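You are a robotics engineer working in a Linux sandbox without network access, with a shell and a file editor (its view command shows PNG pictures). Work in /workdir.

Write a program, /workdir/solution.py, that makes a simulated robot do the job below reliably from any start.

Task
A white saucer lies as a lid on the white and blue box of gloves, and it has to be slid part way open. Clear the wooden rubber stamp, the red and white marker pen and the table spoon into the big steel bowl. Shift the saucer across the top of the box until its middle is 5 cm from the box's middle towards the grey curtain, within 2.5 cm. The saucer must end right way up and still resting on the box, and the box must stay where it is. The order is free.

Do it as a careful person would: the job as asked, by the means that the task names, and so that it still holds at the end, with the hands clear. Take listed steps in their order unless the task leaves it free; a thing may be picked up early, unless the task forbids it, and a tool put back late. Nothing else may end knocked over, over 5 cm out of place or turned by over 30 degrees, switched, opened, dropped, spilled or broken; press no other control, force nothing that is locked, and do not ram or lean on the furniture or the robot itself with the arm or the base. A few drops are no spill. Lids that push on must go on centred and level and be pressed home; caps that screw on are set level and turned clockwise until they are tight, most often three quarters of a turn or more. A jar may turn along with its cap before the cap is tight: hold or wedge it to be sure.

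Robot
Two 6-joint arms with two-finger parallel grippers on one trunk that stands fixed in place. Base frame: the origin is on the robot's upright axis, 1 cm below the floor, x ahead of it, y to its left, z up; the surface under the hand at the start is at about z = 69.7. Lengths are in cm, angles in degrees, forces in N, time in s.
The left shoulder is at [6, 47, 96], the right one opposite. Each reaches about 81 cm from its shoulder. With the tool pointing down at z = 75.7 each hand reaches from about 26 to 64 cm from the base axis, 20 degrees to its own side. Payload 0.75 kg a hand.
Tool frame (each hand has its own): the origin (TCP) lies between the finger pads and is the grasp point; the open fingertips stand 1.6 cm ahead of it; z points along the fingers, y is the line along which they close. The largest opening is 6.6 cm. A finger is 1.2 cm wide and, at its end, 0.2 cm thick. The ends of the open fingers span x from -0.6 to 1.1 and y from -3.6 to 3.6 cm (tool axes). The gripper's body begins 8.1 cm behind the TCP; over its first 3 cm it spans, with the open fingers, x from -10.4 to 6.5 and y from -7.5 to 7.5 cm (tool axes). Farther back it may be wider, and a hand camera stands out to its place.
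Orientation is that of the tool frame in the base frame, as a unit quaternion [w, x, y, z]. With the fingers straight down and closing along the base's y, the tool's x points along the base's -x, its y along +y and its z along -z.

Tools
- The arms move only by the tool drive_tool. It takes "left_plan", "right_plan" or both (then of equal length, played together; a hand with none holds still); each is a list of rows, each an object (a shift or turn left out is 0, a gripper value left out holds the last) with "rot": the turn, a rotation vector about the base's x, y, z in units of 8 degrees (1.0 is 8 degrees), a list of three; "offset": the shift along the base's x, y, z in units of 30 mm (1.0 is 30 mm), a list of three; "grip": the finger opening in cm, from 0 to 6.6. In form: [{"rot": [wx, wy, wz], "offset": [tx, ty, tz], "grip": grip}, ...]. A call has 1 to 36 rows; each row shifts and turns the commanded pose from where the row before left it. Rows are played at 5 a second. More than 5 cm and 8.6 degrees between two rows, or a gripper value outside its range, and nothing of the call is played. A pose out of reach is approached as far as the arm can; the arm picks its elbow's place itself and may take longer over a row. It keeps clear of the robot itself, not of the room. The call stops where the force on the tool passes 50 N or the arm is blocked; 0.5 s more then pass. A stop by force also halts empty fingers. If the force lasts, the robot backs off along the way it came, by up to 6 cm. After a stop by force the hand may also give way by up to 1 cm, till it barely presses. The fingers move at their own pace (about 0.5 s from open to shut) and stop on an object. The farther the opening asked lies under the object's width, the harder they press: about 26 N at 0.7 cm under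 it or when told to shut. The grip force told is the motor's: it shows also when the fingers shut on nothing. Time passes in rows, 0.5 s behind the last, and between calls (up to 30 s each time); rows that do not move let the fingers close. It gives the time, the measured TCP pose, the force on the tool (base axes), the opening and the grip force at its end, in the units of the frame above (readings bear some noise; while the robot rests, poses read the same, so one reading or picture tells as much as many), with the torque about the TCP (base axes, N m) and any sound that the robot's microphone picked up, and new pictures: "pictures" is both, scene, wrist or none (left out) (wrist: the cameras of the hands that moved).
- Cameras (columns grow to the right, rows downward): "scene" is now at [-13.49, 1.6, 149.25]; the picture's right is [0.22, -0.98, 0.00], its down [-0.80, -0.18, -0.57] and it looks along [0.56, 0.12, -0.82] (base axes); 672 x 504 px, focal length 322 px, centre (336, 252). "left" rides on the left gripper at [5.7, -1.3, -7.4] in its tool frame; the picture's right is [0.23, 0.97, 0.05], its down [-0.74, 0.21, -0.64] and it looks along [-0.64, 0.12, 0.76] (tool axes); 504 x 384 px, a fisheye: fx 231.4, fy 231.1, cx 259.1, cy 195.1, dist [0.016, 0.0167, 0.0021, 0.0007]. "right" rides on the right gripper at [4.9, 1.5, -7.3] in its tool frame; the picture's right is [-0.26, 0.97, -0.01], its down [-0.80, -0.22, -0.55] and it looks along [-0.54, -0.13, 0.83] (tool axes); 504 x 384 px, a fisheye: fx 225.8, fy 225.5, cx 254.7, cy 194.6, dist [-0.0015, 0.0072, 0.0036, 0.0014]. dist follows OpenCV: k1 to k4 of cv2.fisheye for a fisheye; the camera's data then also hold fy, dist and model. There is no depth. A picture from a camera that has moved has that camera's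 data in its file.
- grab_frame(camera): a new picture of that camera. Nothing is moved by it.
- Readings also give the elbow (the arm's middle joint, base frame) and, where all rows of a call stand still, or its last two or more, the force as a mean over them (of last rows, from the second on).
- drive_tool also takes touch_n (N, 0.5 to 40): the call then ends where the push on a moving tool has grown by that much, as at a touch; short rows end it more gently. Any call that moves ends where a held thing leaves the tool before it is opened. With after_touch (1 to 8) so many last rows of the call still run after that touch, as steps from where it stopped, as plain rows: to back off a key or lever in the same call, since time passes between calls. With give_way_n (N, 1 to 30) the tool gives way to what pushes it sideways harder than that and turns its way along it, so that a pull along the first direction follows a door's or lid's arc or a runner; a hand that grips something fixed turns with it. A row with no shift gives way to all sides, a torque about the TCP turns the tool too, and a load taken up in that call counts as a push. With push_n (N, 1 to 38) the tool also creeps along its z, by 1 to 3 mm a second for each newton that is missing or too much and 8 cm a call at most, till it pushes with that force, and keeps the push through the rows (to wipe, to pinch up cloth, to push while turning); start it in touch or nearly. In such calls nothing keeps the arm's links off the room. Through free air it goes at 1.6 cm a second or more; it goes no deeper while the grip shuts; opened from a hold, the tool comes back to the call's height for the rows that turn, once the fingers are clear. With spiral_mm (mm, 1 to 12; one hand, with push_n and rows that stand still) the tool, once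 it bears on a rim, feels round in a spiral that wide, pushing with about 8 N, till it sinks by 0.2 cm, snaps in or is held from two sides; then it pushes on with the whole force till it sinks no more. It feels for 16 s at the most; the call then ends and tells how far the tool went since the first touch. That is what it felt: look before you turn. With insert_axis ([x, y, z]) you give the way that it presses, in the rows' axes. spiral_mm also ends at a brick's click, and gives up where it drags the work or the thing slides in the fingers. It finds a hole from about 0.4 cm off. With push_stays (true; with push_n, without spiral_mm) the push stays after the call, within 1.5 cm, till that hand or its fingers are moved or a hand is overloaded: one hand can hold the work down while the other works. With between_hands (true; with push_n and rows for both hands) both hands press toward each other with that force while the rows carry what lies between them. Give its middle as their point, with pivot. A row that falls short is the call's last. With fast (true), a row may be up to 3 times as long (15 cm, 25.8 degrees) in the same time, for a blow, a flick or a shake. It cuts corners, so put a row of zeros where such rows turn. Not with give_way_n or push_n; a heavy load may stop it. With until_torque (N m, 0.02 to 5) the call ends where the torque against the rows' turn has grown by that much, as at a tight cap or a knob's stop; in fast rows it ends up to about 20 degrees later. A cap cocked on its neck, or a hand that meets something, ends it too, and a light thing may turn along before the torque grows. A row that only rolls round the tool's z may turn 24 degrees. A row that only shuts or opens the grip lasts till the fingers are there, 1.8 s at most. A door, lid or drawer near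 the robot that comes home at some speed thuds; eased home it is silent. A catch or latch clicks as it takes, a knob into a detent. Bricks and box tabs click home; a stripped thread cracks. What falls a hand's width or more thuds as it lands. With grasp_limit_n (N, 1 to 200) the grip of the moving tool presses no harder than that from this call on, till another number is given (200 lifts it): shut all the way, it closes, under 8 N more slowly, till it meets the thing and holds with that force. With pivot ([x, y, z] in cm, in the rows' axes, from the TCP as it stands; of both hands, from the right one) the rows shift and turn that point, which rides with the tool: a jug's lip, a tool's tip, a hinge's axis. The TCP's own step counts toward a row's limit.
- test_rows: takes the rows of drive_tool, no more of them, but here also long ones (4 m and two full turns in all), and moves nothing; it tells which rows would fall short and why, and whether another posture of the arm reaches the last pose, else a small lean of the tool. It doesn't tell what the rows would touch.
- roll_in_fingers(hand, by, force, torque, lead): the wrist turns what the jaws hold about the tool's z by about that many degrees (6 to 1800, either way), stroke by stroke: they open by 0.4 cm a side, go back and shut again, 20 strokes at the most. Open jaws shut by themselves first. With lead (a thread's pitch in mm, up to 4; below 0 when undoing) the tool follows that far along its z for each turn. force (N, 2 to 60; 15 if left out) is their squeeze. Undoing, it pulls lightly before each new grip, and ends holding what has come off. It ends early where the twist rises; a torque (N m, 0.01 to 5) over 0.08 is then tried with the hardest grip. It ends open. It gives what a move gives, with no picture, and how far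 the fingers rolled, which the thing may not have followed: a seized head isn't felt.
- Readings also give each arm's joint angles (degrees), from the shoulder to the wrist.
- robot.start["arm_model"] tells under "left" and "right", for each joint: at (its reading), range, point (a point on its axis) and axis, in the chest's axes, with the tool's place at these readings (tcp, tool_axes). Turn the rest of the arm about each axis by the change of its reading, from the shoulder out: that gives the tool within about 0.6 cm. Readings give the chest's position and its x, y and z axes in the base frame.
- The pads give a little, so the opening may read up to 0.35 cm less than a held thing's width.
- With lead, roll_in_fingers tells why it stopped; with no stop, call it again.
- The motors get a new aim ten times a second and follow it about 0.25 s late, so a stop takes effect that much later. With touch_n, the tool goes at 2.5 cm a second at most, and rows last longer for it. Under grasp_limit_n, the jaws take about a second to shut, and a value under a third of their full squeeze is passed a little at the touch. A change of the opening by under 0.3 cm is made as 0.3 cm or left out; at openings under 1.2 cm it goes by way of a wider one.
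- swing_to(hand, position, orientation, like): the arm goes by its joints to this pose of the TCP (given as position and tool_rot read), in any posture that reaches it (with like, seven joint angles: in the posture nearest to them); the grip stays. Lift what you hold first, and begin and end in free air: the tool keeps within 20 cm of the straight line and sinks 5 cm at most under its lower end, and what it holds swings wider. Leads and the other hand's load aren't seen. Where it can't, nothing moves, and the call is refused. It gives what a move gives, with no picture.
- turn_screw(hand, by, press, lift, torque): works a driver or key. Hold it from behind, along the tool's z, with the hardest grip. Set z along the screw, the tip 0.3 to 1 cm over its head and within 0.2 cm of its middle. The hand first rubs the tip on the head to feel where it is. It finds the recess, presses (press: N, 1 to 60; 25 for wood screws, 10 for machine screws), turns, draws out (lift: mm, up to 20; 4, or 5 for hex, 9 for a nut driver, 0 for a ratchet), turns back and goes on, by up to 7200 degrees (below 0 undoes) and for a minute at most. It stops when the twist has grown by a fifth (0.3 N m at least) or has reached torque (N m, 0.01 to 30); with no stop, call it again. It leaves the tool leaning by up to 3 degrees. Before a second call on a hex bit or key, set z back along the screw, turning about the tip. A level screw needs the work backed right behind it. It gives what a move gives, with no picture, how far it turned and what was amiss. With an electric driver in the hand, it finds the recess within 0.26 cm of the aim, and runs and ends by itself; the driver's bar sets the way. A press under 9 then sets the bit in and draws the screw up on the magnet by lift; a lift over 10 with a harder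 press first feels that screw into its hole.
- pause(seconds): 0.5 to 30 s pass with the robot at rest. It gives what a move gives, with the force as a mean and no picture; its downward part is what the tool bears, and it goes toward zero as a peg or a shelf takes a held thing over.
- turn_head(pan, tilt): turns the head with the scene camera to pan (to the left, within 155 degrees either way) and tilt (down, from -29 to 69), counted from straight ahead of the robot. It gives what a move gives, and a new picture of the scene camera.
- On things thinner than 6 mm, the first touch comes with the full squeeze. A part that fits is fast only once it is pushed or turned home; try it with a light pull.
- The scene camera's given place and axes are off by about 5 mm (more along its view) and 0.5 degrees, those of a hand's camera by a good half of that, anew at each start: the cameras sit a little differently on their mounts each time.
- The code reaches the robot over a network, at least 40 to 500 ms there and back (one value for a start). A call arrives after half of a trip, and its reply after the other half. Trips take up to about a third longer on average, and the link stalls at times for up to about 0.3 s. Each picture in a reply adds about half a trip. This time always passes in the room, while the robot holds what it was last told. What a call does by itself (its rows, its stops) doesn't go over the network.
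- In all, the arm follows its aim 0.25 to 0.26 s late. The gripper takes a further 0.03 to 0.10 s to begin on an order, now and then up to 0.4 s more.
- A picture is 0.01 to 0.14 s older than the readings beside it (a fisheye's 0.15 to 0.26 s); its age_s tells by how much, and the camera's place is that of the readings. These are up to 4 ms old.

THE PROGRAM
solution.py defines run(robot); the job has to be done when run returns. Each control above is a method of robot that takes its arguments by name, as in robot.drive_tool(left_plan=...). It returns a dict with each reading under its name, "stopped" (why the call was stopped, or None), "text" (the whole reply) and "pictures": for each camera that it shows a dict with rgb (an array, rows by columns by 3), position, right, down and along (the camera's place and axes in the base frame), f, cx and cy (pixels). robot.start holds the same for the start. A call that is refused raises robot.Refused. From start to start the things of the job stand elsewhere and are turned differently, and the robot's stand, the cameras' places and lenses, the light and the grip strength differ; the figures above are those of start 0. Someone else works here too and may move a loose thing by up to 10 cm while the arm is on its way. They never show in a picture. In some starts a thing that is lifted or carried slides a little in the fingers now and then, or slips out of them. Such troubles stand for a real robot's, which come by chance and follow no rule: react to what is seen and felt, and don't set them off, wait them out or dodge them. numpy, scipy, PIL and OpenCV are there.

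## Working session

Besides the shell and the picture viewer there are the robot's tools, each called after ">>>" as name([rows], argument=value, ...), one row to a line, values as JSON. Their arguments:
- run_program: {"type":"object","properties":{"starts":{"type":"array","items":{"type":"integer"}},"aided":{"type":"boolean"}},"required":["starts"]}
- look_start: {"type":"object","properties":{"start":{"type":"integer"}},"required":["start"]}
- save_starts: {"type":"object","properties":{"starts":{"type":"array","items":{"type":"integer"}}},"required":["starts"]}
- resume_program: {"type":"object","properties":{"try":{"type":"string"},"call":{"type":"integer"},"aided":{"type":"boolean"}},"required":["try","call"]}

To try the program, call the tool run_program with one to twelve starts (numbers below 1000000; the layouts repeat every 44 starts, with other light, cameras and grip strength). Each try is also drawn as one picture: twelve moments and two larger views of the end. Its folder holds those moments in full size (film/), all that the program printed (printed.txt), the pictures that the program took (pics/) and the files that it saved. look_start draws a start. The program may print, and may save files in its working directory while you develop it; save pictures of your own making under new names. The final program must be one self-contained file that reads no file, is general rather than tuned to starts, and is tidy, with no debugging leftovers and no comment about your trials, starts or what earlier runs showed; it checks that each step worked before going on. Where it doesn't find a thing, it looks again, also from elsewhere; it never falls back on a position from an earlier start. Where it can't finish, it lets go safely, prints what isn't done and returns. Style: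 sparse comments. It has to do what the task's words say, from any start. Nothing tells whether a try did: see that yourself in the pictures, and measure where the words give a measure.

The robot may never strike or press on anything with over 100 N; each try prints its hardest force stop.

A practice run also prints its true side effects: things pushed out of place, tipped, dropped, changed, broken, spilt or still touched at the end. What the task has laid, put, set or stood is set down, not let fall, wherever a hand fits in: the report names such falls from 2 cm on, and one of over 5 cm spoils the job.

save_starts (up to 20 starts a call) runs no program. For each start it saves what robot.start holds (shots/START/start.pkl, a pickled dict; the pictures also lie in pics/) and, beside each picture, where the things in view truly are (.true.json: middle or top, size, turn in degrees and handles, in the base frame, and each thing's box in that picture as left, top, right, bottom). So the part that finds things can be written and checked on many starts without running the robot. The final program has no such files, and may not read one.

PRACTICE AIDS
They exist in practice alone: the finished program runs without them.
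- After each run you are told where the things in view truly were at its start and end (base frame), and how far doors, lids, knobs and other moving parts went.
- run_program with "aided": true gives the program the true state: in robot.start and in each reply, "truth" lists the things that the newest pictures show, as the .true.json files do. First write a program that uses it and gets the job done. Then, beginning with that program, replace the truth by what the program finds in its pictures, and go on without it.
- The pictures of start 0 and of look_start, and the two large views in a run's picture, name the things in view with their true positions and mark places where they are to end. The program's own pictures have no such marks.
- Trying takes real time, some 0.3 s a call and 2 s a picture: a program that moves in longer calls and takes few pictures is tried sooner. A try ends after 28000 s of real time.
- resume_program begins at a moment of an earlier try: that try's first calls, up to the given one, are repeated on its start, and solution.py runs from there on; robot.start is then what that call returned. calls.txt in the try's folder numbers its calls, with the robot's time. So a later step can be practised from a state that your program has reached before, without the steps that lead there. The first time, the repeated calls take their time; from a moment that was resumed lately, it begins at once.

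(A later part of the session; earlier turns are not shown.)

View /workdir/dev/m.png

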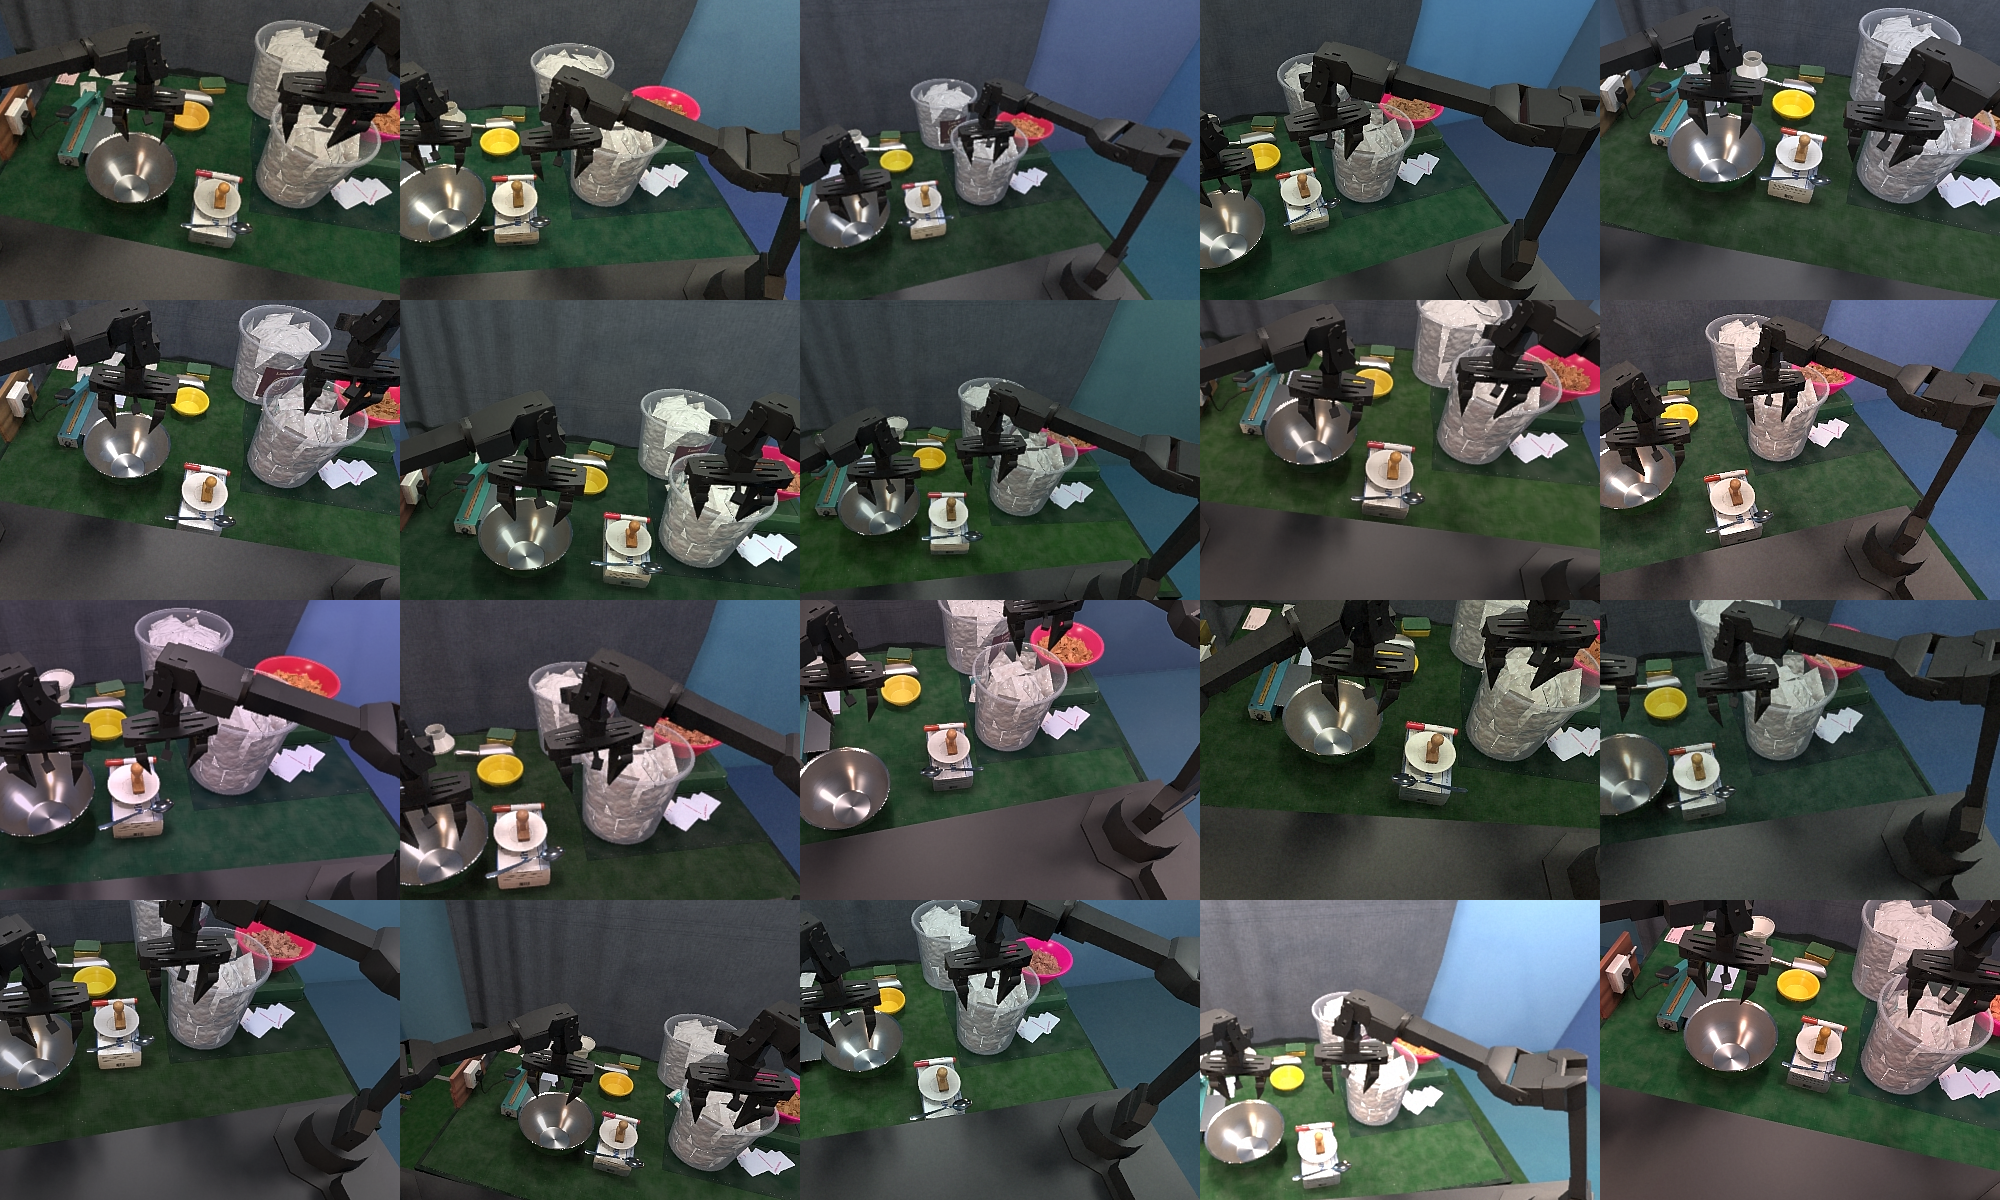

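```bash
cd /workdir; python3 - <<'E'
from PIL import Image
W=Image.new('RGB',(4*504,3*384))
for i,s in enumerate([0,1,3,10,14,18]):
    for j,c in enumerate(['left','right']):
        im=Image.open(f'/workdir/shots/{s}/pics/000_{c}.png')
        k=i*2+j
        W.paste(im,((k%4)*504,(k//4)*384))
W.save('/workdir/dev/m.png')
import json,pickle,numpy as np
from scipy.spatial.transform import Rotation as R
for s in range(20):
    st=pickle.load(open(f'shots/{s}/start.pkl','rb'))
    o=[]
    for h in ['left','right']:
        q=st[h+'_tool_rot'];Rm=R.from_quat(q[1:]+q[:1]).as_matrix()
        p=st['pictures'][h]
        o.append((np.round(Rm.T@(p['position']-st[h+'_position']),1),np.round(Rm.T@p['along'],2),np.round(Rm.T@p['right'],2),p['f']))
    T={}
    for c in ['scene','right','left']:
        for t in json.load(open(f'shots/{s}/pics/000_{c}.true.json'))['things']:
            T.setdefault(t['name'],t)
    print(s,*o[0],*o[1],T.get('mixing bowl'), set(T)-{'rubber stamp','marker pen','spoon','saucer','box of nitrile gloves','steel mixing bowl','mixing bowl','mixed cracker bag'})
E
```

```text
0 [ 5.8 -1.3 -7.4] [-0.64  0.12  0.76] [0.23 0.97 0.05] 231.4 [ 5.   1.5 -7.3] [-0.54 -0.13  0.83] [-0.26  0.97 -0.01] 225.8 {'name': 'mixing bowl', 'top': [40.8, 14.9, 70.1], 'size': [8.5, 8.5], 'yaw': -9.0} set()
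1 [ 5.5 -1.9 -7.3] [-0.52  0.16  0.84] [ 0.23  0.97 -0.05] 238.9 [ 4.9  1.7 -7.4] [-0.64 -0.17  0.75] [-0.26  0.97 -0.01] 233.1 {'name': 'mixing bowl', 'top': [38.5, 23.9, 75.5], 'size': [9.4, 9.4], 'yaw': 0.0} set()
2 [ 5.6 -1.7 -7.3] [-0.54  0.18  0.82] [ 0.31  0.95 -0.  ] 251.4 [ 5.4  1.3 -6.8] [-0.6  -0.21  0.77] [-0.35  0.93 -0.03] 227.3 {'name': 'mixing bowl', 'top': [46.4, 13.3, 73.6], 'size': [9.2, 9.2], 'yaw': -13.0} set()
3 [ 5.7 -1.  -7.4] [-0.55  0.11  0.83] [0.22 0.97 0.02] 231.0 [ 5.6  1.2 -6.9] [-0.54 -0.17  0.83] [-0.31  0.95 -0.01] 224.2 {'name': 'mixing bowl', 'top': [42.7, 11.9, 69.5], 'size': [8.6, 8.6], 'yaw': -20.0} set()
4 [ 5.5 -1.1 -7.4] [-0.56  0.09  0.82] [0.3  0.95 0.1 ] 225.6 [ 4.9  1.6 -7.4] [-0.58 -0.14  0.8 ] [-0.3   0.95 -0.06] 229.1 {'name': 'mixing bowl', 'top': [46.2, 18.3, 74.6], 'size': [9.1, 9.1], 'yaw': -3.0} set()
5 [ 5.3 -1.2 -7.5] [-0.55  0.12  0.83] [ 0.21  0.98 -0.  ] 231.3 [ 4.9  1.1 -7.1] [-0.58 -0.15  0.8 ] [-0.33  0.94 -0.06] 224.0 {'name': 'mixing bowl', 'top': [43.2, 14.1, 70.9], 'size': [8.7, 8.7], 'yaw': 7.0} set()
6 [ 5.1 -1.9 -7. ] [-0.6   0.17  0.78] [0.27 0.96 0.  ] 243.0 [ 4.7  1.8 -7.1] [-0.58 -0.22  0.79] [-0.34  0.94  0.02] 249.6 {'name': 'mixing bowl', 'top': [46.2, 13.1, 69.2], 'size': [8.5, 8.5], 'yaw': 15.0} set()
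7 [ 4.9 -1.8 -7.3] [-0.53  0.11  0.84] [0.3  0.95 0.07] 244.1 [ 4.9  1.  -6.9] [-0.62 -0.12  0.77] [-0.29  0.95 -0.08] 237.3 {'name': 'mixing bowl', 'top': [44.8, 11.7, 74.6], 'size': [9.2, 9.2], 'yaw': -7.0} set()
8 [ 5.1 -1.  -7. ] [-0.55  0.18  0.81] [ 0.25  0.97 -0.05] 220.8 [ 5.1  1.9 -7.1] [-0.57 -0.09  0.82] [-0.27  0.96 -0.08] 238.8 {'name': 'mixing bowl', 'top': [43.6, 17.4, 74.8], 'size': [9.2, 9.2], 'yaw': 9.0} set()
9 [ 5.  -2.  -7.4] [-0.58  0.22  0.79] [ 0.27  0.96 -0.07] 225.8 [ 5.5  1.9 -7.2] [-0.59 -0.15  0.79] [-0.19  0.98  0.05] 230.6 {'name': 'mixing bowl', 'top': [46.9, 14.9, 74.6], 'size': [9.2, 9.2], 'yaw': -10.0} set()
10 [ 4.8 -1.8 -7.5] [-0.62  0.14  0.77] [ 0.19  0.98 -0.03] 224.6 [ 5.6  1.6 -7. ] [-0.65 -0.14  0.75] [-0.2   0.98  0.02] 242.2 {'name': 'mixing bowl', 'top': [41.0, 18.9, 75.5], 'size': [9.4, 9.4], 'yaw': -4.0} set()
11 [ 5.6 -1.2 -7. ] [-0.54  0.17  0.82] [0.33 0.94 0.02] 242.1 [ 5.5  1.1 -7.1] [-0.54 -0.13  0.83] [-0.25  0.97 -0.  ] 239.9 {'name': 'mixing bowl', 'top': [43.9, 14.2, 75.9], 'size': [9.2, 9.2], 'yaw': 1.0} set()
12 [ 5.4 -1.7 -7.2] [-0.6   0.11  0.8 ] [0.21 0.98 0.03] 225.5 [ 5.8  1.2 -7.2] [-0.56 -0.19  0.81] [-0.24  0.97  0.06] 230.9 {'name': 'mixing bowl', 'top': [33.9, 14.3, 68.1], 'size': [8.3, 8.3], 'yaw': -96.0} set()
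13 [ 5.2 -1.5 -7.3] [-0.59  0.15  0.79] [0.3  0.95 0.04] 246.8 [ 5.7  1.5 -7.1] [-0.49 -0.18  0.85] [-0.33  0.94  0.01] 256.6 {'name': 'mixing bowl', 'top': [46.3, 5.9, 69.7], 'size': [8.6, 8.6], 'yaw': 5.0} set()
14 [ 5.6 -1.  -7.3] [-0.51  0.2   0.83] [ 0.36  0.93 -0.01] 246.1 [ 5.5  0.9 -7.3] [-0.63 -0.13  0.76] [-0.31  0.95 -0.09] 247.9 {'name': 'mixing bowl', 'top': [39.0, 19.9, 68.7], 'size': [8.6, 8.6], 'yaw': 15.0} set()
15 [ 5.4 -2.  -7.2] [-0.63  0.17  0.76] [0.32 0.95 0.06] 246.9 [ 5.   1.3 -6.8] [-0.63 -0.16  0.76] [-0.2   0.98  0.04] 240.9 {'name': 'mixing bowl', 'top': [44.6, 17.7, 74.0], 'size': [9.2, 9.2], 'yaw': -18.0} set()
16 [ 5.2 -2.  -7.4] [-0.62  0.2   0.76] [ 0.2   0.98 -0.09] 246.6 [ 5.3  1.7 -6.8] [-0.62 -0.15  0.77] [-0.31  0.95 -0.07] 230.9 {'name': 'mixing bowl', 'top': [48.4, 12.8, 68.9], 'size': [8.4, 8.4], 'yaw': 15.0} set()
17 [ 5.  -1.7 -7.5] [-0.51  0.15  0.84] [ 0.19  0.98 -0.06] 230.5 [ 5.2  1.7 -7. ] [-0.6  -0.15  0.79] [-0.19  0.98  0.04] 242.5 {'name': 'mixing bowl', 'top': [50.0, 10.0, 69.7], 'size': [8.7, 8.7], 'yaw': -102.0} set()
18 [ 5.1 -1.9 -7.4] [-0.56  0.14  0.82] [0.27 0.96 0.02] 246.7 [ 5.   1.8 -6.9] [-0.53 -0.08  0.84] [-0.14  0.99 -0.  ] 229.2 {'name': 'mixing bowl', 'top': [44.7, 22.8, 66.4], 'size': [8.2, 8.2], 'yaw': 22.0} set()
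19 [ 5.2 -1.7 -7. ] [-0.59  0.23  0.78] [ 0.36  0.93 -0.  ] 243.8 [ 4.9  0.8 -7.1] [-0.63 -0.1   0.77] [-0.27  0.96 -0.1 ] 239.7 {'name': 'mixing bowl', 'top': [42.3, 16.8, 67.7], 'size': [8.3, 8.3], 'yaw': -7.0} set()
```

View /workdir/dev/m.png

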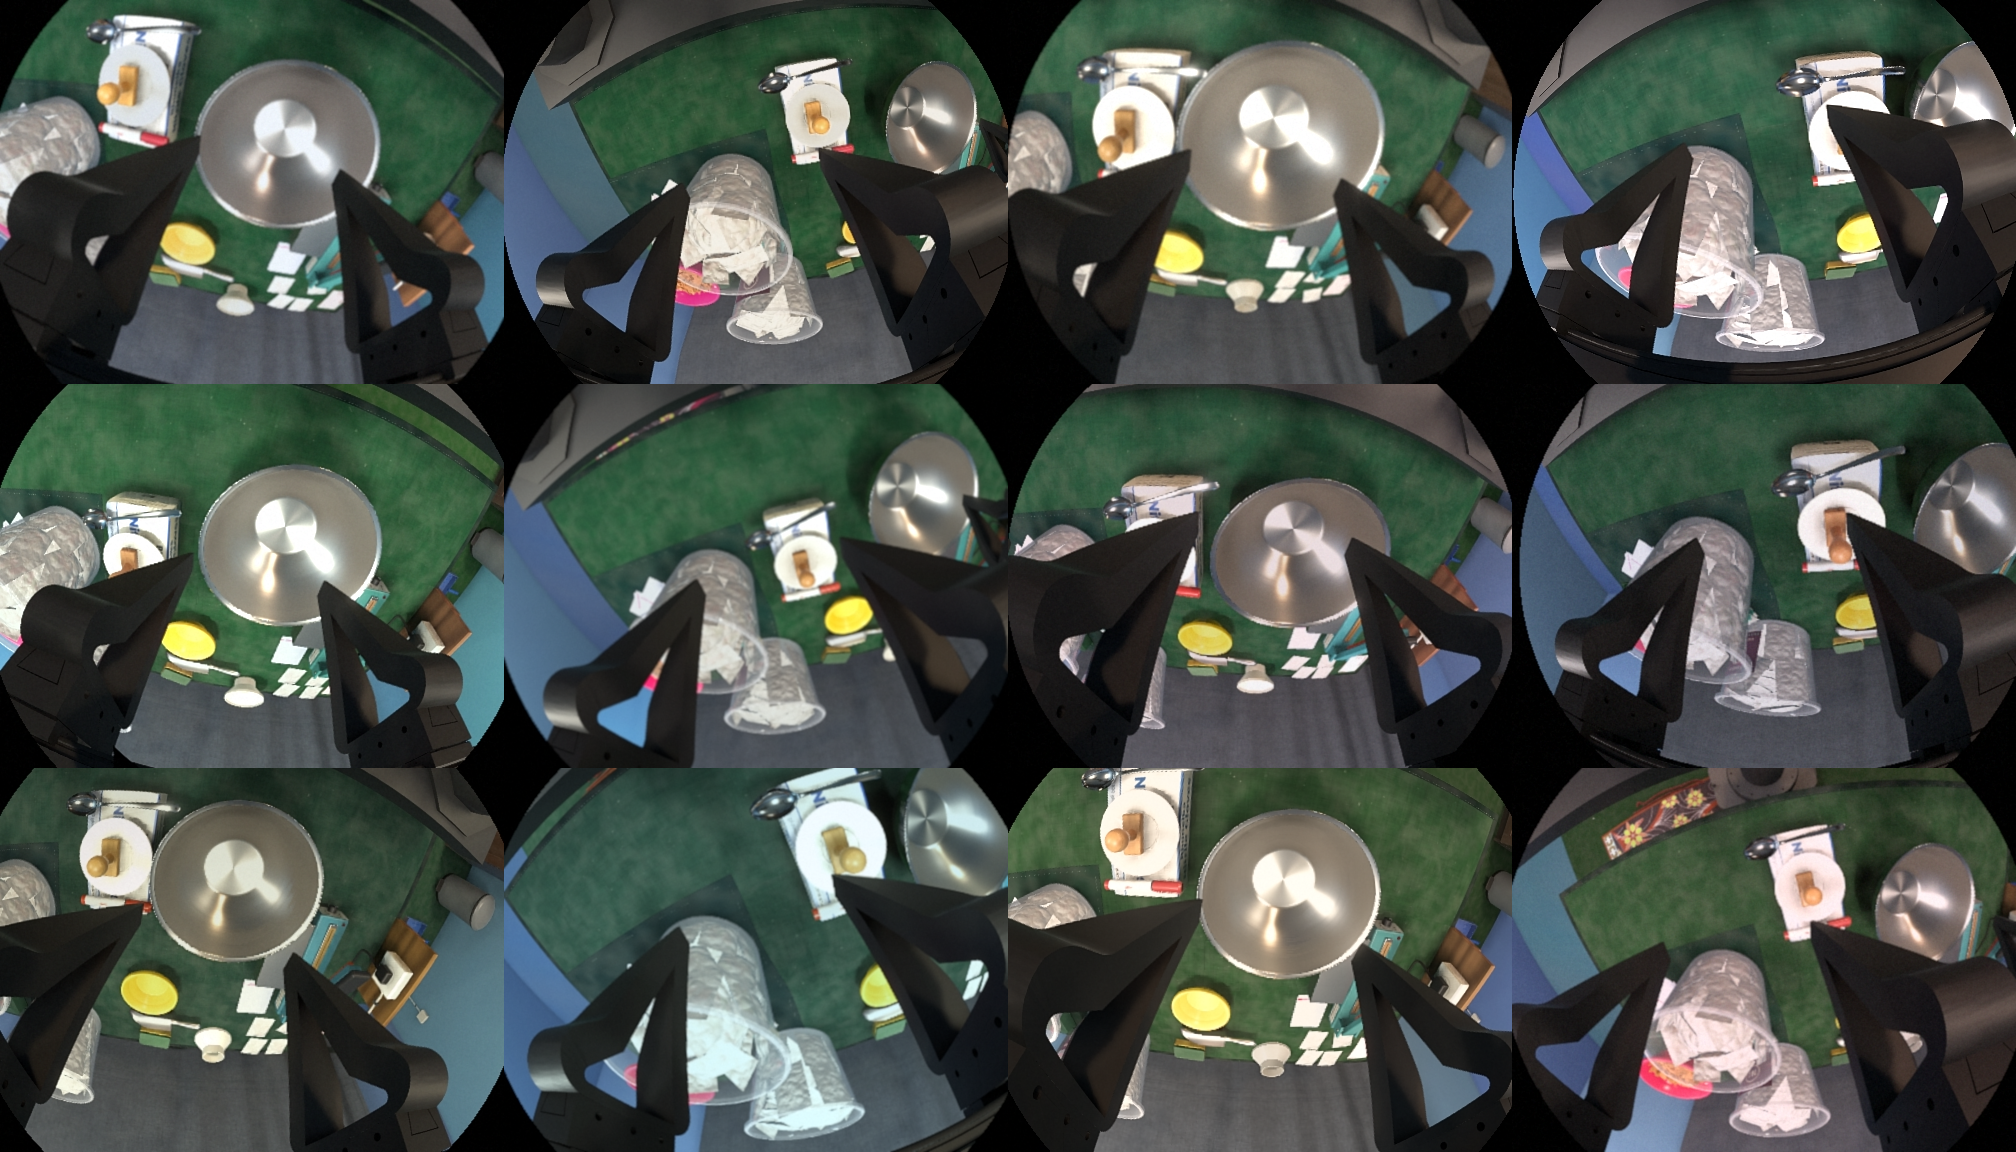

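```bash
cd /workdir; cat > dev/common.py <<'E'
import json,pickle,os,numpy as np
def truth(s):
    T={}
    for c in ['scene','right','left']:
        for t in json.load(open(f'/workdir/shots/{s}/pics/000_{c}.true.json'))['things']:
            T.setdefault(t['name'],t)
    return T
def start(s): return pickle.load(open(f'/workdir/shots/{s}/start.pkl','rb'))
E
cd dev; python3 - <<'E'
from common import *
L=np.array([6,47.]);R=np.array([6,-47.])
for s in range(20):
    T=truth(s)
    P=[T[n]['centre'][:2] for n in ['spoon','rubber stamp','marker pen']]+[T['mixing bowl']['top'][:2]]
    b=T['box of nitrile gloves']
    print(s,'L',np.round(np.linalg.norm(P-L,axis=1)),'R',np.round(np.linalg.norm(P-R,axis=1)),'tab',b['foot_top_z'][0],'sc',round(b['size'][0]/20.5,3),round((b['foot_top_z'][0]-1)/b['size'][0],3))
E
cd ..; cat > solution.py <<'E'
import numpy as np, pickle, os
from scipy.spatial.transform import Rotation as Rot
LOG=[]
def pose(r,h):
    q=r[h+'_tool_rot']
    return np.array(r[h+'_position']),Rot.from_quat([q[1],q[2],q[3],q[0]])
DOWN=Rot.from_matrix([[-1,0,0],[0,1,0],[0,0,-1]])
def run(robot):
    print(os.getcwd(), os.listdir('.'))
    st={'r':robot.start}
    LOG.append(('start',robot.start))
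    def move(h,p,R,pics=None,**k):
        p0,R0=pose(st['r'],h)
        d=np.array(p)-p0; w=(R*R0.inv()).as_rotvec(degrees=True)
        n=int(max(1,np.ceil(np.linalg.norm(d)/3),np.ceil(np.linalg.norm(w)/7)))
        rows=[{'offset':list(d/n/3),'rot':list(w/n/8)} for _ in range(n)]
        if pics: k['pictures']=pics
        r=robot.drive_tool(**{h+'_plan':rows},**k)
        st['r']=r
        p1,R1=pose(r,h)
        print(h,'aim',np.round(p,2),'err',np.round(p1-p,2),np.round((R1*R.inv()).as_rotvec(degrees=True),1),r['stopped'],r['clock'],r[h+'_contact_force'],r[h+'_joint angles'])
        LOG.append((h,r))
        return r
    def still(h):
        r=robot.drive_tool(**{h+'_plan':[{}]})
        st['r']=r
        print('still',r[h+'_position'],r[h+'_tool_rot'])
    Z=lambda a:Rot.from_euler('z',a,degrees=True)
    r=move('left',[30,22,108],Z(90)*DOWN)
    print(r['text'])
    still('left');still('left')
    move('left',[30,22,108],Z(90)*DOWN)
    move('right',[28,-14,106],Z(-90)*DOWN,'both')
    still('right')
    print(st['r'].keys())
    r=robot.test_rows(right_plan=[{'offset':[5,10,-5]}]); print(r)
    move('right',[38,-10,100],Z(-90)*DOWN,'both')
    move('right',[38,-10,92],Z(-90)*DOWN,'both')
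    move('right',[38,-10,100],Z(0)*DOWN,'both')
    move('right',[38,-10,92],Z(0)*DOWN,'both')
    move('right',[38,-8,100],Z(90)*DOWN,'both')
    move('right',[30,-8,92],Z(90)*DOWN,'both')
    move('right',[25,-30,112],Z(90)*DOWN,'both')
    move('left',[40,15,98],Z(90)*DOWN,'both')
    move('left',[40,15,98],Z(0)*DOWN,'both')
    move('left',[40,15,98],Z(-90)*DOWN,'both')
    move('left',[36,0,96],Z(-90)*DOWN,'both')
    move('left',[25,40,105],Z(0)*DOWN,'both')
    r=robot.turn_head(pan=0,tilt=56); LOG.append(('head',r)); print(r['text'])
    pickle.dump(LOG,open('log.pkl','wb'))
E
```

```text
0 L [62. 65. 69. 47.] R [44. 49. 55. 71.] tab 69.7 sc 1.0 3.351
1 L [52. 57. 62. 40.] R [56. 60. 66. 78.] tab 75.1 sc 1.102 3.279
2 L [68. 74. 80. 53.] R [50. 56. 63. 73.] tab 73.2 sc 1.078 3.267
3 L [71. 76. 81. 51.] R [49. 56. 63. 69.] tab 69.1 sc 1.02 3.258
4 L [63. 69. 76. 49.] R [56. 62. 68. 77.] tab 74.2 sc 1.073 3.327
5 L [59. 63. 67. 50.] R [42. 45. 51. 72.] tab 70.5 sc 1.02 3.325
6 L [71. 77. 81. 53.] R [49. 55. 62. 72.] tab 68.8 sc 1.005 3.291
7 L [63. 68. 73. 52.] R [44. 50. 56. 70.] tab 74.2 sc 1.083 3.297
8 L [57. 62. 66. 48.] R [45. 49. 55. 75.] tab 74.4 sc 1.088 3.291
9 L [63. 67. 70. 52.] R [39. 43. 50. 74.] tab 74.1 sc 1.083 3.293
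10 L [59. 65. 70. 45.] R [51. 56. 63. 75.] tab 75.1 sc 1.102 3.279
11 L [62. 67. 73. 50.] R [50. 56. 62. 72.] tab 75.5 sc 1.088 3.341
12 L [69. 73. 78. 43.] R [44. 49. 55. 67.] tab 67.8 sc 0.976 3.34
13 L [70. 74. 79. 58.] R [38. 43. 49. 67.] tab 69.3 sc 1.02 3.268
14 L [53. 58. 62. 43.] R [53. 57. 63. 75.] tab 68.4 sc 1.01 3.256
15 L [67. 73. 79. 48.] R [56. 61. 69. 75.] tab 73.6 sc 1.083 3.27
16 L [65. 71. 76. 54.] R [54. 59. 65. 73.] tab 68.5 sc 0.985 3.342
17 L [59. 64. 68. 57.] R [41. 44. 50. 72.] tab 69.3 sc 1.024 3.252
18 L [53. 57. 61. 46.] R [53. 58. 64. 80.] tab 66.0 sc 0.966 3.283
19 L [63. 68. 73. 47.] R [52. 58. 64. 73.] tab 67.3 sc 0.98 3.299
```

>>> run_program(starts=[0], aided=true)

```text
start 0: the program ran to its end; ended at 40 s after 20 calls; force stops 0; side effects: none; picture: runs/002_start0/film.png
truly, at the start (base frame, cm): rubber stamp middle [37.7, -10.1, 80.3], turned 1.0 degrees; mixing bowl top [40.8, 14.9, 70.1], turned -9.0 degrees; marker pen middle [45.8, -9.3, 76.8], turned 91.0 degrees; spoon middle [29.5, -10.0, 76.8], turned -84.0 degrees; saucer middle [37.7, -9.4, 76.8], turned 1.0 degrees; box of nitrile gloves middle [37.7, -9.4, 72.8], turned 1.0 degrees; steel mixing bowl middle [40.8, 14.9, 75.6], turned -9.0 degrees; mixed cracker bag middle [46.3, -26.7, 87.7], turned -109.0 degrees; mixed cracker bag middle [50.4, -26.7, 88.2], turned -171.0 degrees; mixed cracker bag middle [44.6, -33.1, 85.5], turned -76.0 degrees; mixed cracker bag middle [50.3, -32.2, 87.8], turned -93.0 degrees; mixed cracker bag middle [50.3, -35.4, 88.6], turned 155.0 degrees; mixed cracker bag middle [45.6, -27.3, 82.2], turned -122.0 degrees; mixed cracker bag middle [52.9, -22.4, 85.6], turned -166.0 degrees; mixed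 cracker bag middle [47.3, -29.6, 83.0], turned -78.0 degrees; mixed cracker bag middle [50.9, -31.7, 85.8], turned 153.0 degrees
truly, at the end (base frame, cm): rubber stamp middle [37.7, -10.1, 80.3], turned 1.0 degrees; mixing bowl top [40.8, 14.9, 70.1], turned -9.0 degrees; marker pen middle [45.8, -9.3, 76.8], turned 91.0 degrees; spoon middle [29.5, -10.0, 76.8], turned -84.0 degrees; saucer middle [37.7, -9.4, 76.8], turned 1.0 degrees; box of nitrile gloves middle [37.7, -9.4, 72.8], turned 1.0 degrees; mixed cracker bag middle [46.3, -26.7, 87.7], turned -109.0 degrees; mixed cracker bag middle [44.6, -33.1, 85.5], turned -76.0 degrees; mixed cracker bag middle [50.3, -35.4, 88.6], turned 155.0 degrees; mixed cracker bag middle [50.3, -32.2, 87.8], turned -93.0 degrees; mixed cracker bag middle [50.4, -26.7, 88.2], turned -171.0 degrees; mixed cracker bag middle [47.3, -29.6, 83.0], turned -78.0 degrees; mixed cracker bag middle [45.6, -27.3, 82.2], turned -122.0 degrees; mixed cracker bag middle [50.9, -31.7, 85.8], turned 153.0 degrees; mixed cracker bag middle [49.0, -38.8, 84.3], turned -40.0 degrees; sealer timer dial middle [44.9, 36.0, 71.9], turned to -85.7 degrees (shut -120.0, open 120.0)
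truly, parts that move: sealer arm turns from -22 (shut) to 0 (open) degrees: -22 at the start, -22 to -22 on the way, -22 at the end; sealer timer dial turns from -120 (shut) to 120 (open) degrees: -85.7 at the start, -85.7 to -85.7 on the way, -85.7 at the end
[83.9, 87.7]}, {'name': 'steel mixing bowl', 'centre': [40.8, 14.9, 75.6], 'size': [24.8, 24.4, 11.9], 'yaw': -9.0, 'tilt': 0, 'foot_top_z': [69.7, 81.6]}], 'pictures': {}}
right aim [ 38 -10 100] err [-0.37 -0.23 -0.53] [-0.9  0.6 -0. ] None 11.1 [-13.6, -13.8, -5.9] [49.4, 26.9, 0.0, 64.4, -0.1, 89.8, 139.3]
right aim [ 38 -10  92] err [0.21 0.22 0.5 ] [ 0.6 -0.5 -0. ] None 12.3 [2.2, 3.4, 6.3] [49.1, 28.9, 0.0, 74.4, 0.1, 75.8, 139.1]
right aim [ 38 -10 100] err [ 0.03 -0.13 -1.69] [-1.4  2.1 -0.6] None 15.6 [-6.3, -5.8, -7.5] [48.7, 28.9, 0.0, 63.2, 0.7, 90.3, 49.3]
right aim [ 38 -10  92] err [ 0.08 -0.05  0.44] [0.2 0.  0.1] None 16.8 [11.2, 11.9, 2.8] [49.0, 28.9, 0.0, 74.5, 0.1, 76.5, 48.8]
right aim [ 38  -8 100] err [-0.07 -0.01  0.64] [ 1.1  2.2 -0.3] None 20.1 [-16.4, -19.0, -8.9] [49.8, 31.4, 0.0, 54.5, 2.3, 94.7, -39.9]
right aim [30 -8 92] err [ 0.08 -0.05 -1.13] [-1.5  0.8  0.8] None 21.6 [10.7, 17.0, -0.4] [58.3, 25.0, 0.0, 84.2, -0.1, 72.6, -32.4]
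right aim [ 25 -30 112] err [0.16 0.44 0.9 ] [ 0.6 -0.3 -0.5] None 24.5 [0.0, 1.4, -8.6] [42.1, -18.0, 0.0, 95.5, 0.3, 101.8, -47.5]
left aim [40 15 98] err [-0.64  0.59  0.53] [-0.3  0.  -0.2] None 26.3 [-12.3, 11.5, -2.7] [43.1, 20.2, 0.0, 76.7, 0.3, 82.8, 132.9]
left aim [40 15 98] err [ 0.27 -0.2  -0.07] [-0.3  1.8  0.7] None 29.6 [-7.5, 6.0, -1.5] [42.6, 23.8, 0.0, 72.2, 1.5, 85.1, 43.0]
left aim [40 15 98] err [ 0.27 -0.03 -0.38] [0.4 1.5 0.2] None 32.9 [6.2, -5.4, 4.0] [42.8, 23.9, 0.0, 72.7, 0.7, 84.8, -47.2]
left aim [36  0 96] err [-0.16  0.35  0.23] [-0.3 -0.3 -1. ] None 34.9 [-16.1, 24.1, -7.1] [57.5, 44.9, 0.0, 39.1, -0.2, 95.6, -33.6]
left aim [ 25  40 105] err [ 0.3  -0.68  0.42] [ 1.  -0.1 -0.5] None 38.5 [9.3, -3.4, 5.4] [22.6, -28.6, 0.0, 118.2, -1.0, 90.7, 22.1]
clock: 39.8
left_position: [25.29, 39.52, 105.43]
left_tool_rot: [-0.001, 0.0, 1.0, 0.01]
left_contact_force: [8.9, -5.9, 4.0]
left_torque: [-0.03, -0.35, 0.02]
left_opening: 6.59
left_finger_force: 0.0
left_joint angles: [22.2, -28.6, 0.0, 118.2, -1.0, 91.0, 22.1]
left_elbow: [-2.51, 50.41, 125.19]
right_position: [25.15, -29.63, 112.9]
right_tool_rot: [0.006, -0.705, 0.709, 0.002]
right_contact_force: [0.1, 1.7, -8.9]
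right_torque: [0.22, -0.37, -0.06]
right_opening: 6.59
right_finger_force: 0.0
right_joint angles: [42.0, -18.0, 0.0, 95.5, 0.3, 102.0, -47.6]
right_elbow: [3.3, -49.42, 126.39]
chest position: [0.0, 0.0, 96.01]
chest axes: [[1.0, 0.0, 0.0], [0.0, 1.0, 0.0], [0.0, 0.0, 1.0]]
head pan, tilt: [0.0, 56.0]
```

```bash
cd /workdir/runs/002_start0; ls . pics | head -100 | tr '\n' ' '; cut -c1-400 printed.txt | head -40; cat calls.txt | cut -c1-150 | head -8
```

```text
.: calls.txt film film.png log.pkl pics printed.txt solution.py  pics: 000_left.json 000_left.png 000_right.json 000_right.png 000_scene.json 000_scene.png 006_right.json 006_right.png 006_scene.json 006_scene.png 009_right.json 009_right.png 009_scene.json 009_scene.png 010_right.json 010_right.png 010_scene.json 010_scene.png 011_right.json 011_right.png 011_scene.json 011_scene.png 012_right.json 012_right.png 012_scene.json 012_scene.png 013_right.json 013_right.png 013_scene.json 013_scene.png 014_right.json 014_right.png 014_scene.json 014_scene.png 015_right.json 015_right.png 015_scene.json 015_scene.png 016_left.json 016_left.png 016_scene.json 016_scene.png 017_left.json 017_left.png 017_scene.json 017_scene.png 018_left.json 018_left.png 018_scene.json 018_scene.png 019_left.json 019_left.png 019_scene.json 019_scene.png 020_left.json 020_left.png 020_scene.json 020_scene.png 021_scene.json 021_scene.png /workdir/runs/002_start0 ['.link', 'solution.py', 'printed.txt', 'pics']
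left aim [ 30  22 108] err [ 0.27 -0.45 -0.08] [ 1.9 -0.1 -0.6] None 3.2 [9.2, -11.1, 3.7] [47.1, -0.6, 0.0, 87.1, -1.4, 94.8, 136.4]
clock: 3.2
left_position: [30.27, 21.55, 107.92]
left_tool_rot: [0.012, -0.703, 0.711, 0.011]
left_contact_force: [9.2, -11.1, 3.7]
left_torque: [-0.3, -0.13, -0.02]
left_opening: 6.59
left_finger_force: 0.1
left_joint angles: [47.1, -0.6, 0.0, 87.1, -1.4, 94.8, 136.4]
left_elbow: [9.92, 42.79, 126.09]
right_position: [30.21, -18.55, 110.22]
right_tool_rot: [-0.003, 0.0, 1.0, -0.006]
right_contact_force: [-0.3, -1.7, -1.2]
right_torque: [0.13, -0.02, 0.04]
right_opening: 6.59
right_finger_force: 0.0
right_joint angles: [49.7, 3.8, 0.0, 77.2, -0.2, 99.6, 49.6]
right_elbow: [11.09, -40.9, 125.5]
left joints allow a turn about the tool's z of: [310.0, -30.0]
chest position: [0.0, 0.0, 96.01]
chest axes: [[1.0, 0.0, 0.0], [0.0, 1.0, 0.0], [0.0, 0.0, 1.0]]
head pan, tilt: [12.5, 55.2]
still [30.24, 21.64, 107.92] [0.013, -0.705, 0.709, 0.013]
still [30.24, 21.64, 107.92] [0.013, -0.705, 0.709, 0.013]
left aim [ 30  22 108] err [-0.02  0.1   0.12] [ 0.3 -0.2  0.3] None 5.5 [9.3, -11.8, 7.2] [46.3, -2.4, 0.0, 88.8, -0.3, 93.7, 136.5]
right aim [ 28 -14 106] err [-0.09 -0.11  0.6 ] [-1.1 -0.6  0.2] None 8.6 [1.6, 1.3, 5.7] [56.8, 7.3, 0.0, 79.6, -1.0, 93.6, 146.5]
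still [27.89, -14.08, 106.59] [0.01, 0.706, 0.708, -0.002]
dict_keys(['stopped', 'text', 'clock', 'left_position', 'left_tool_rot', 'left_contact_force', 'left_mean force', 'left_torque', 'left_opening', 'left_finger_force', 'left_joint angles', 'left_elbow', 'right_position', 'right_tool_rot', 'right_contact_force', 'right_mean force', 'right_torque', 'right_opening', 'right_finger_force', 'right_joint angles', 'right_elbow', "right joints allow a turn a
{'stopped': None, 'text': 'right hand would fall short: row 1 (row 1: the arm is stretched; short by 18.5 cm and 0.0 degrees; no clear posture reaches the last pose from here)', 'right hand would fall short': 'row 1 (row 1: the arm is stretched; short by 18.5 cm and 0.0 degrees; no clear posture reaches the last pose from here)', 'truth': [{'name': 'rubber stamp', 'centre': [37.7, -10.1, 80.3], 's
right aim [ 38 -10 100] err [-0.37 -0.23 -0.53] [-0.9  0.6 -0. ] None 11.1 [-13.6, -13.8, -5.9] [49.4, 26.9, 0.0, 64.4, -0.1, 89.8, 139.3]
right aim [ 38 -10  92] err [0.21 0.22 0.5 ] [ 0.6 -0.5 -0. ] None 12.3 [2.2, 3.4, 6.3] [49.1, 28.9, 0.0, 74.4, 0.1, 75.8, 139.1]
right aim [ 38 -10 100] err [ 0.03 -0.13 -1.69] [-1.4  2.1 -0.6] None 15.6 [-6.3, -5.8, -7.5] [48.7, 28.9, 0.0, 63.2, 0.7, 90.3, 49.3]
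right aim [ 38 -10  92] err [ 0.08 -0.05  0.44] [0.2 0.  0.1] None 16.8 [11.2, 11.9, 2.8] [49.0, 28.9, 0.0, 74.5, 0.1, 76.5, 48.8]
right aim [ 38  -8 100] err [-0.07 -0.01  0.64] [ 1.1  2.2 -0.3] None 20.1 [-16.4, -19.0, -8.9] [49.8, 31.4, 0.0, 54.5, 2.3, 94.7, -39.9]
right aim [30 -8 92] err [ 0.08 -0.05 -1.13] [-1.5  0.8  0.8] None 21.6 [10.7, 17.0, -0.4] [58.3, 25.0, 0.0, 84.2, -0.1, 72.6, -32.4]
right aim [ 25 -30 112] err [0.16 0.44 0.9 ] [ 0.6 -0.3 -0.5] None 24.5 [0.0, 1.4, -8.6] [42.1, -18.0, 0.0, 95.5, 0.3, 101.8, -47.5]
left aim [40 15 98] err [-0.64  0.59  0.53] [-0.3  0.  -0.2] None 26.3 [-12.3, 11.5, -2.7] [43.1, 20.2, 0.0, 76.7, 0.3, 82.8, 132.9]
left aim [40 15 98] err [ 0.27 -0.2  -0.07] [-0.3  1.8  0.7] None 29.6 [-7.5, 6.0, -1.5] [42.6, 23.8, 0.0, 72.2, 1.5, 85.1, 43.0]
left aim [40 15 98] err [ 0.27 -0.03 -0.38] [0.4 1.5 0.2] None 32.9 [6.2, -5.4, 4.0] [42.8, 23.9, 0.0, 72.7, 0.7, 84.8, -47.2]
1 3.2 s drive_tool
2 3.9 s drive_tool
3 4.7 s drive_tool
4 5.5 s drive_tool
5 8.6 s drive_tool
6 9.4 s drive_tool
7 9.5 s test_rows
8 11.1 s drive_tool
```

View /workdir/runs/002_start0/film.png

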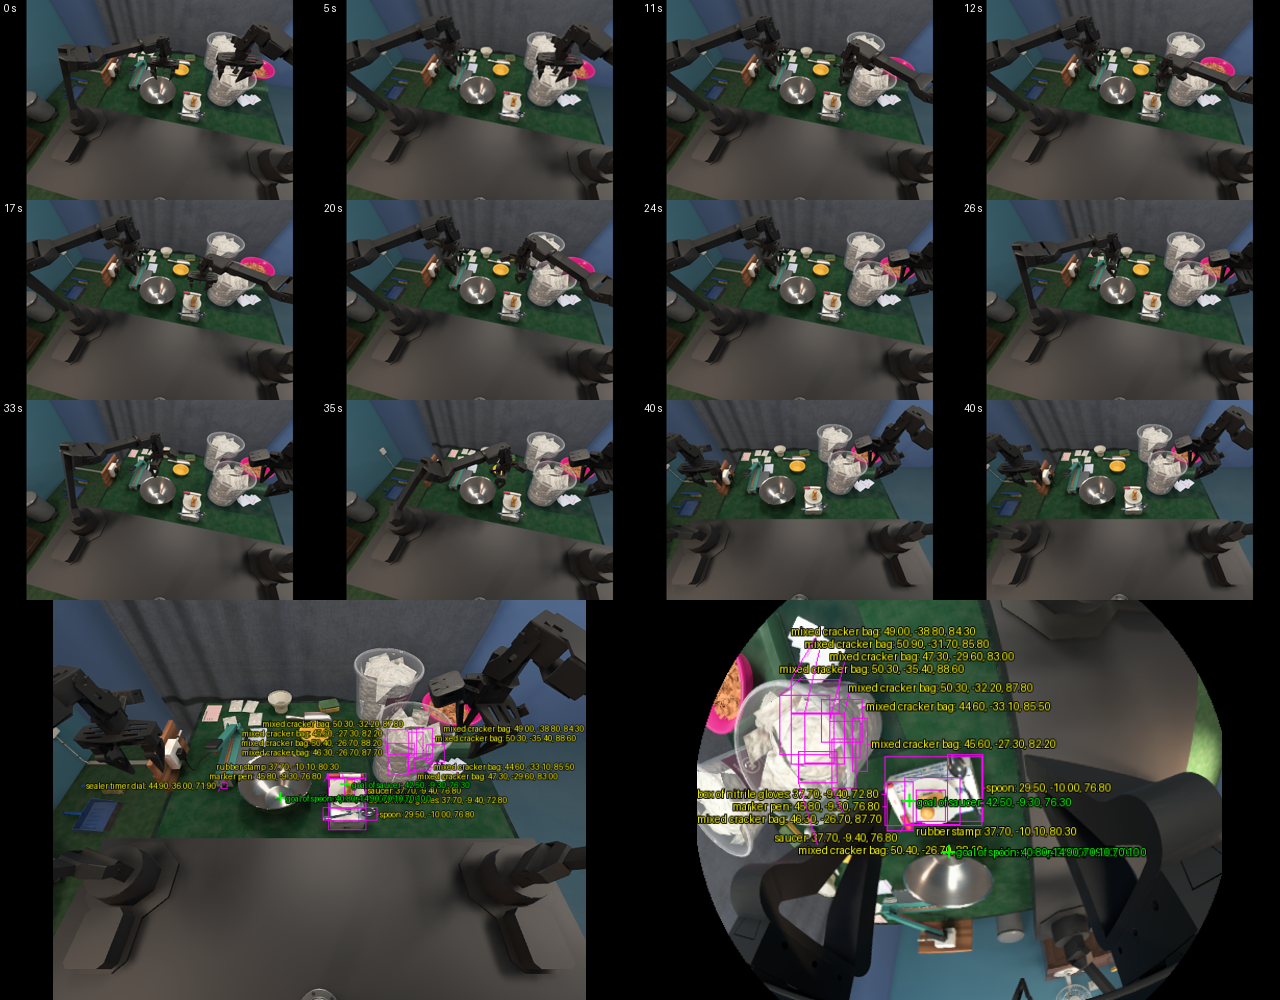

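```bash
cd /workdir; cat > dev/mont.py <<'E'
import sys
from PIL import Image, ImageDraw
def mont(files,cols,out='/workdir/dev/m.png',crop=None,scale=1):
    ims=[]
    for f in files:
        im=Image.open(f).convert('RGB') if isinstance(f,str) else Image.fromarray(f)
        if crop: im=im.crop(crop)
        if scale!=1: im=im.resize((int(im.width*scale),int(im.height*scale)),Image.LANCZOS)
        if isinstance(f,str): ImageDraw.Draw(im).text((2,2),f.split('/')[-1],fill=(255,255,0))
        ims.append(im)
    w=max(i.width for i in ims);h=max(i.height for i in ims)
    W=Image.new('RGB',(cols*w,((len(ims)+cols-1)//cols)*h))
    for k,im in enumerate(ims): W.paste(im,((k%cols)*w,(k//cols)*h))
    W.save(out)
if __name__=='__main__':
    mont(sys.argv[3:],int(sys.argv[1]),scale=float(sys.argv[2]))
E
cd runs/002_start0/pics; python3 /workdir/dev/mont.py 3 1 009_right.png 010_right.png 011_right.png 012_right.png 013_right.png 014_right.png 016_left.png 018_left.png 019_left.png
python3 - <<'E'
import sys; sys.path.insert(0,'/workdir/dev')
from mont import mont
import numpy as np
from PIL import Image
ims=[(255*(np.array(Image.open(f'{n}_scene.png').convert('RGB'))/255.)**0.55).astype(np.uint8) for n in ['010','012','014','018']]
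mont(ims,2,'/workdir/dev/m2.png',crop=(250,70,600,320),scale=2)
E
```

```text
(no output)
```

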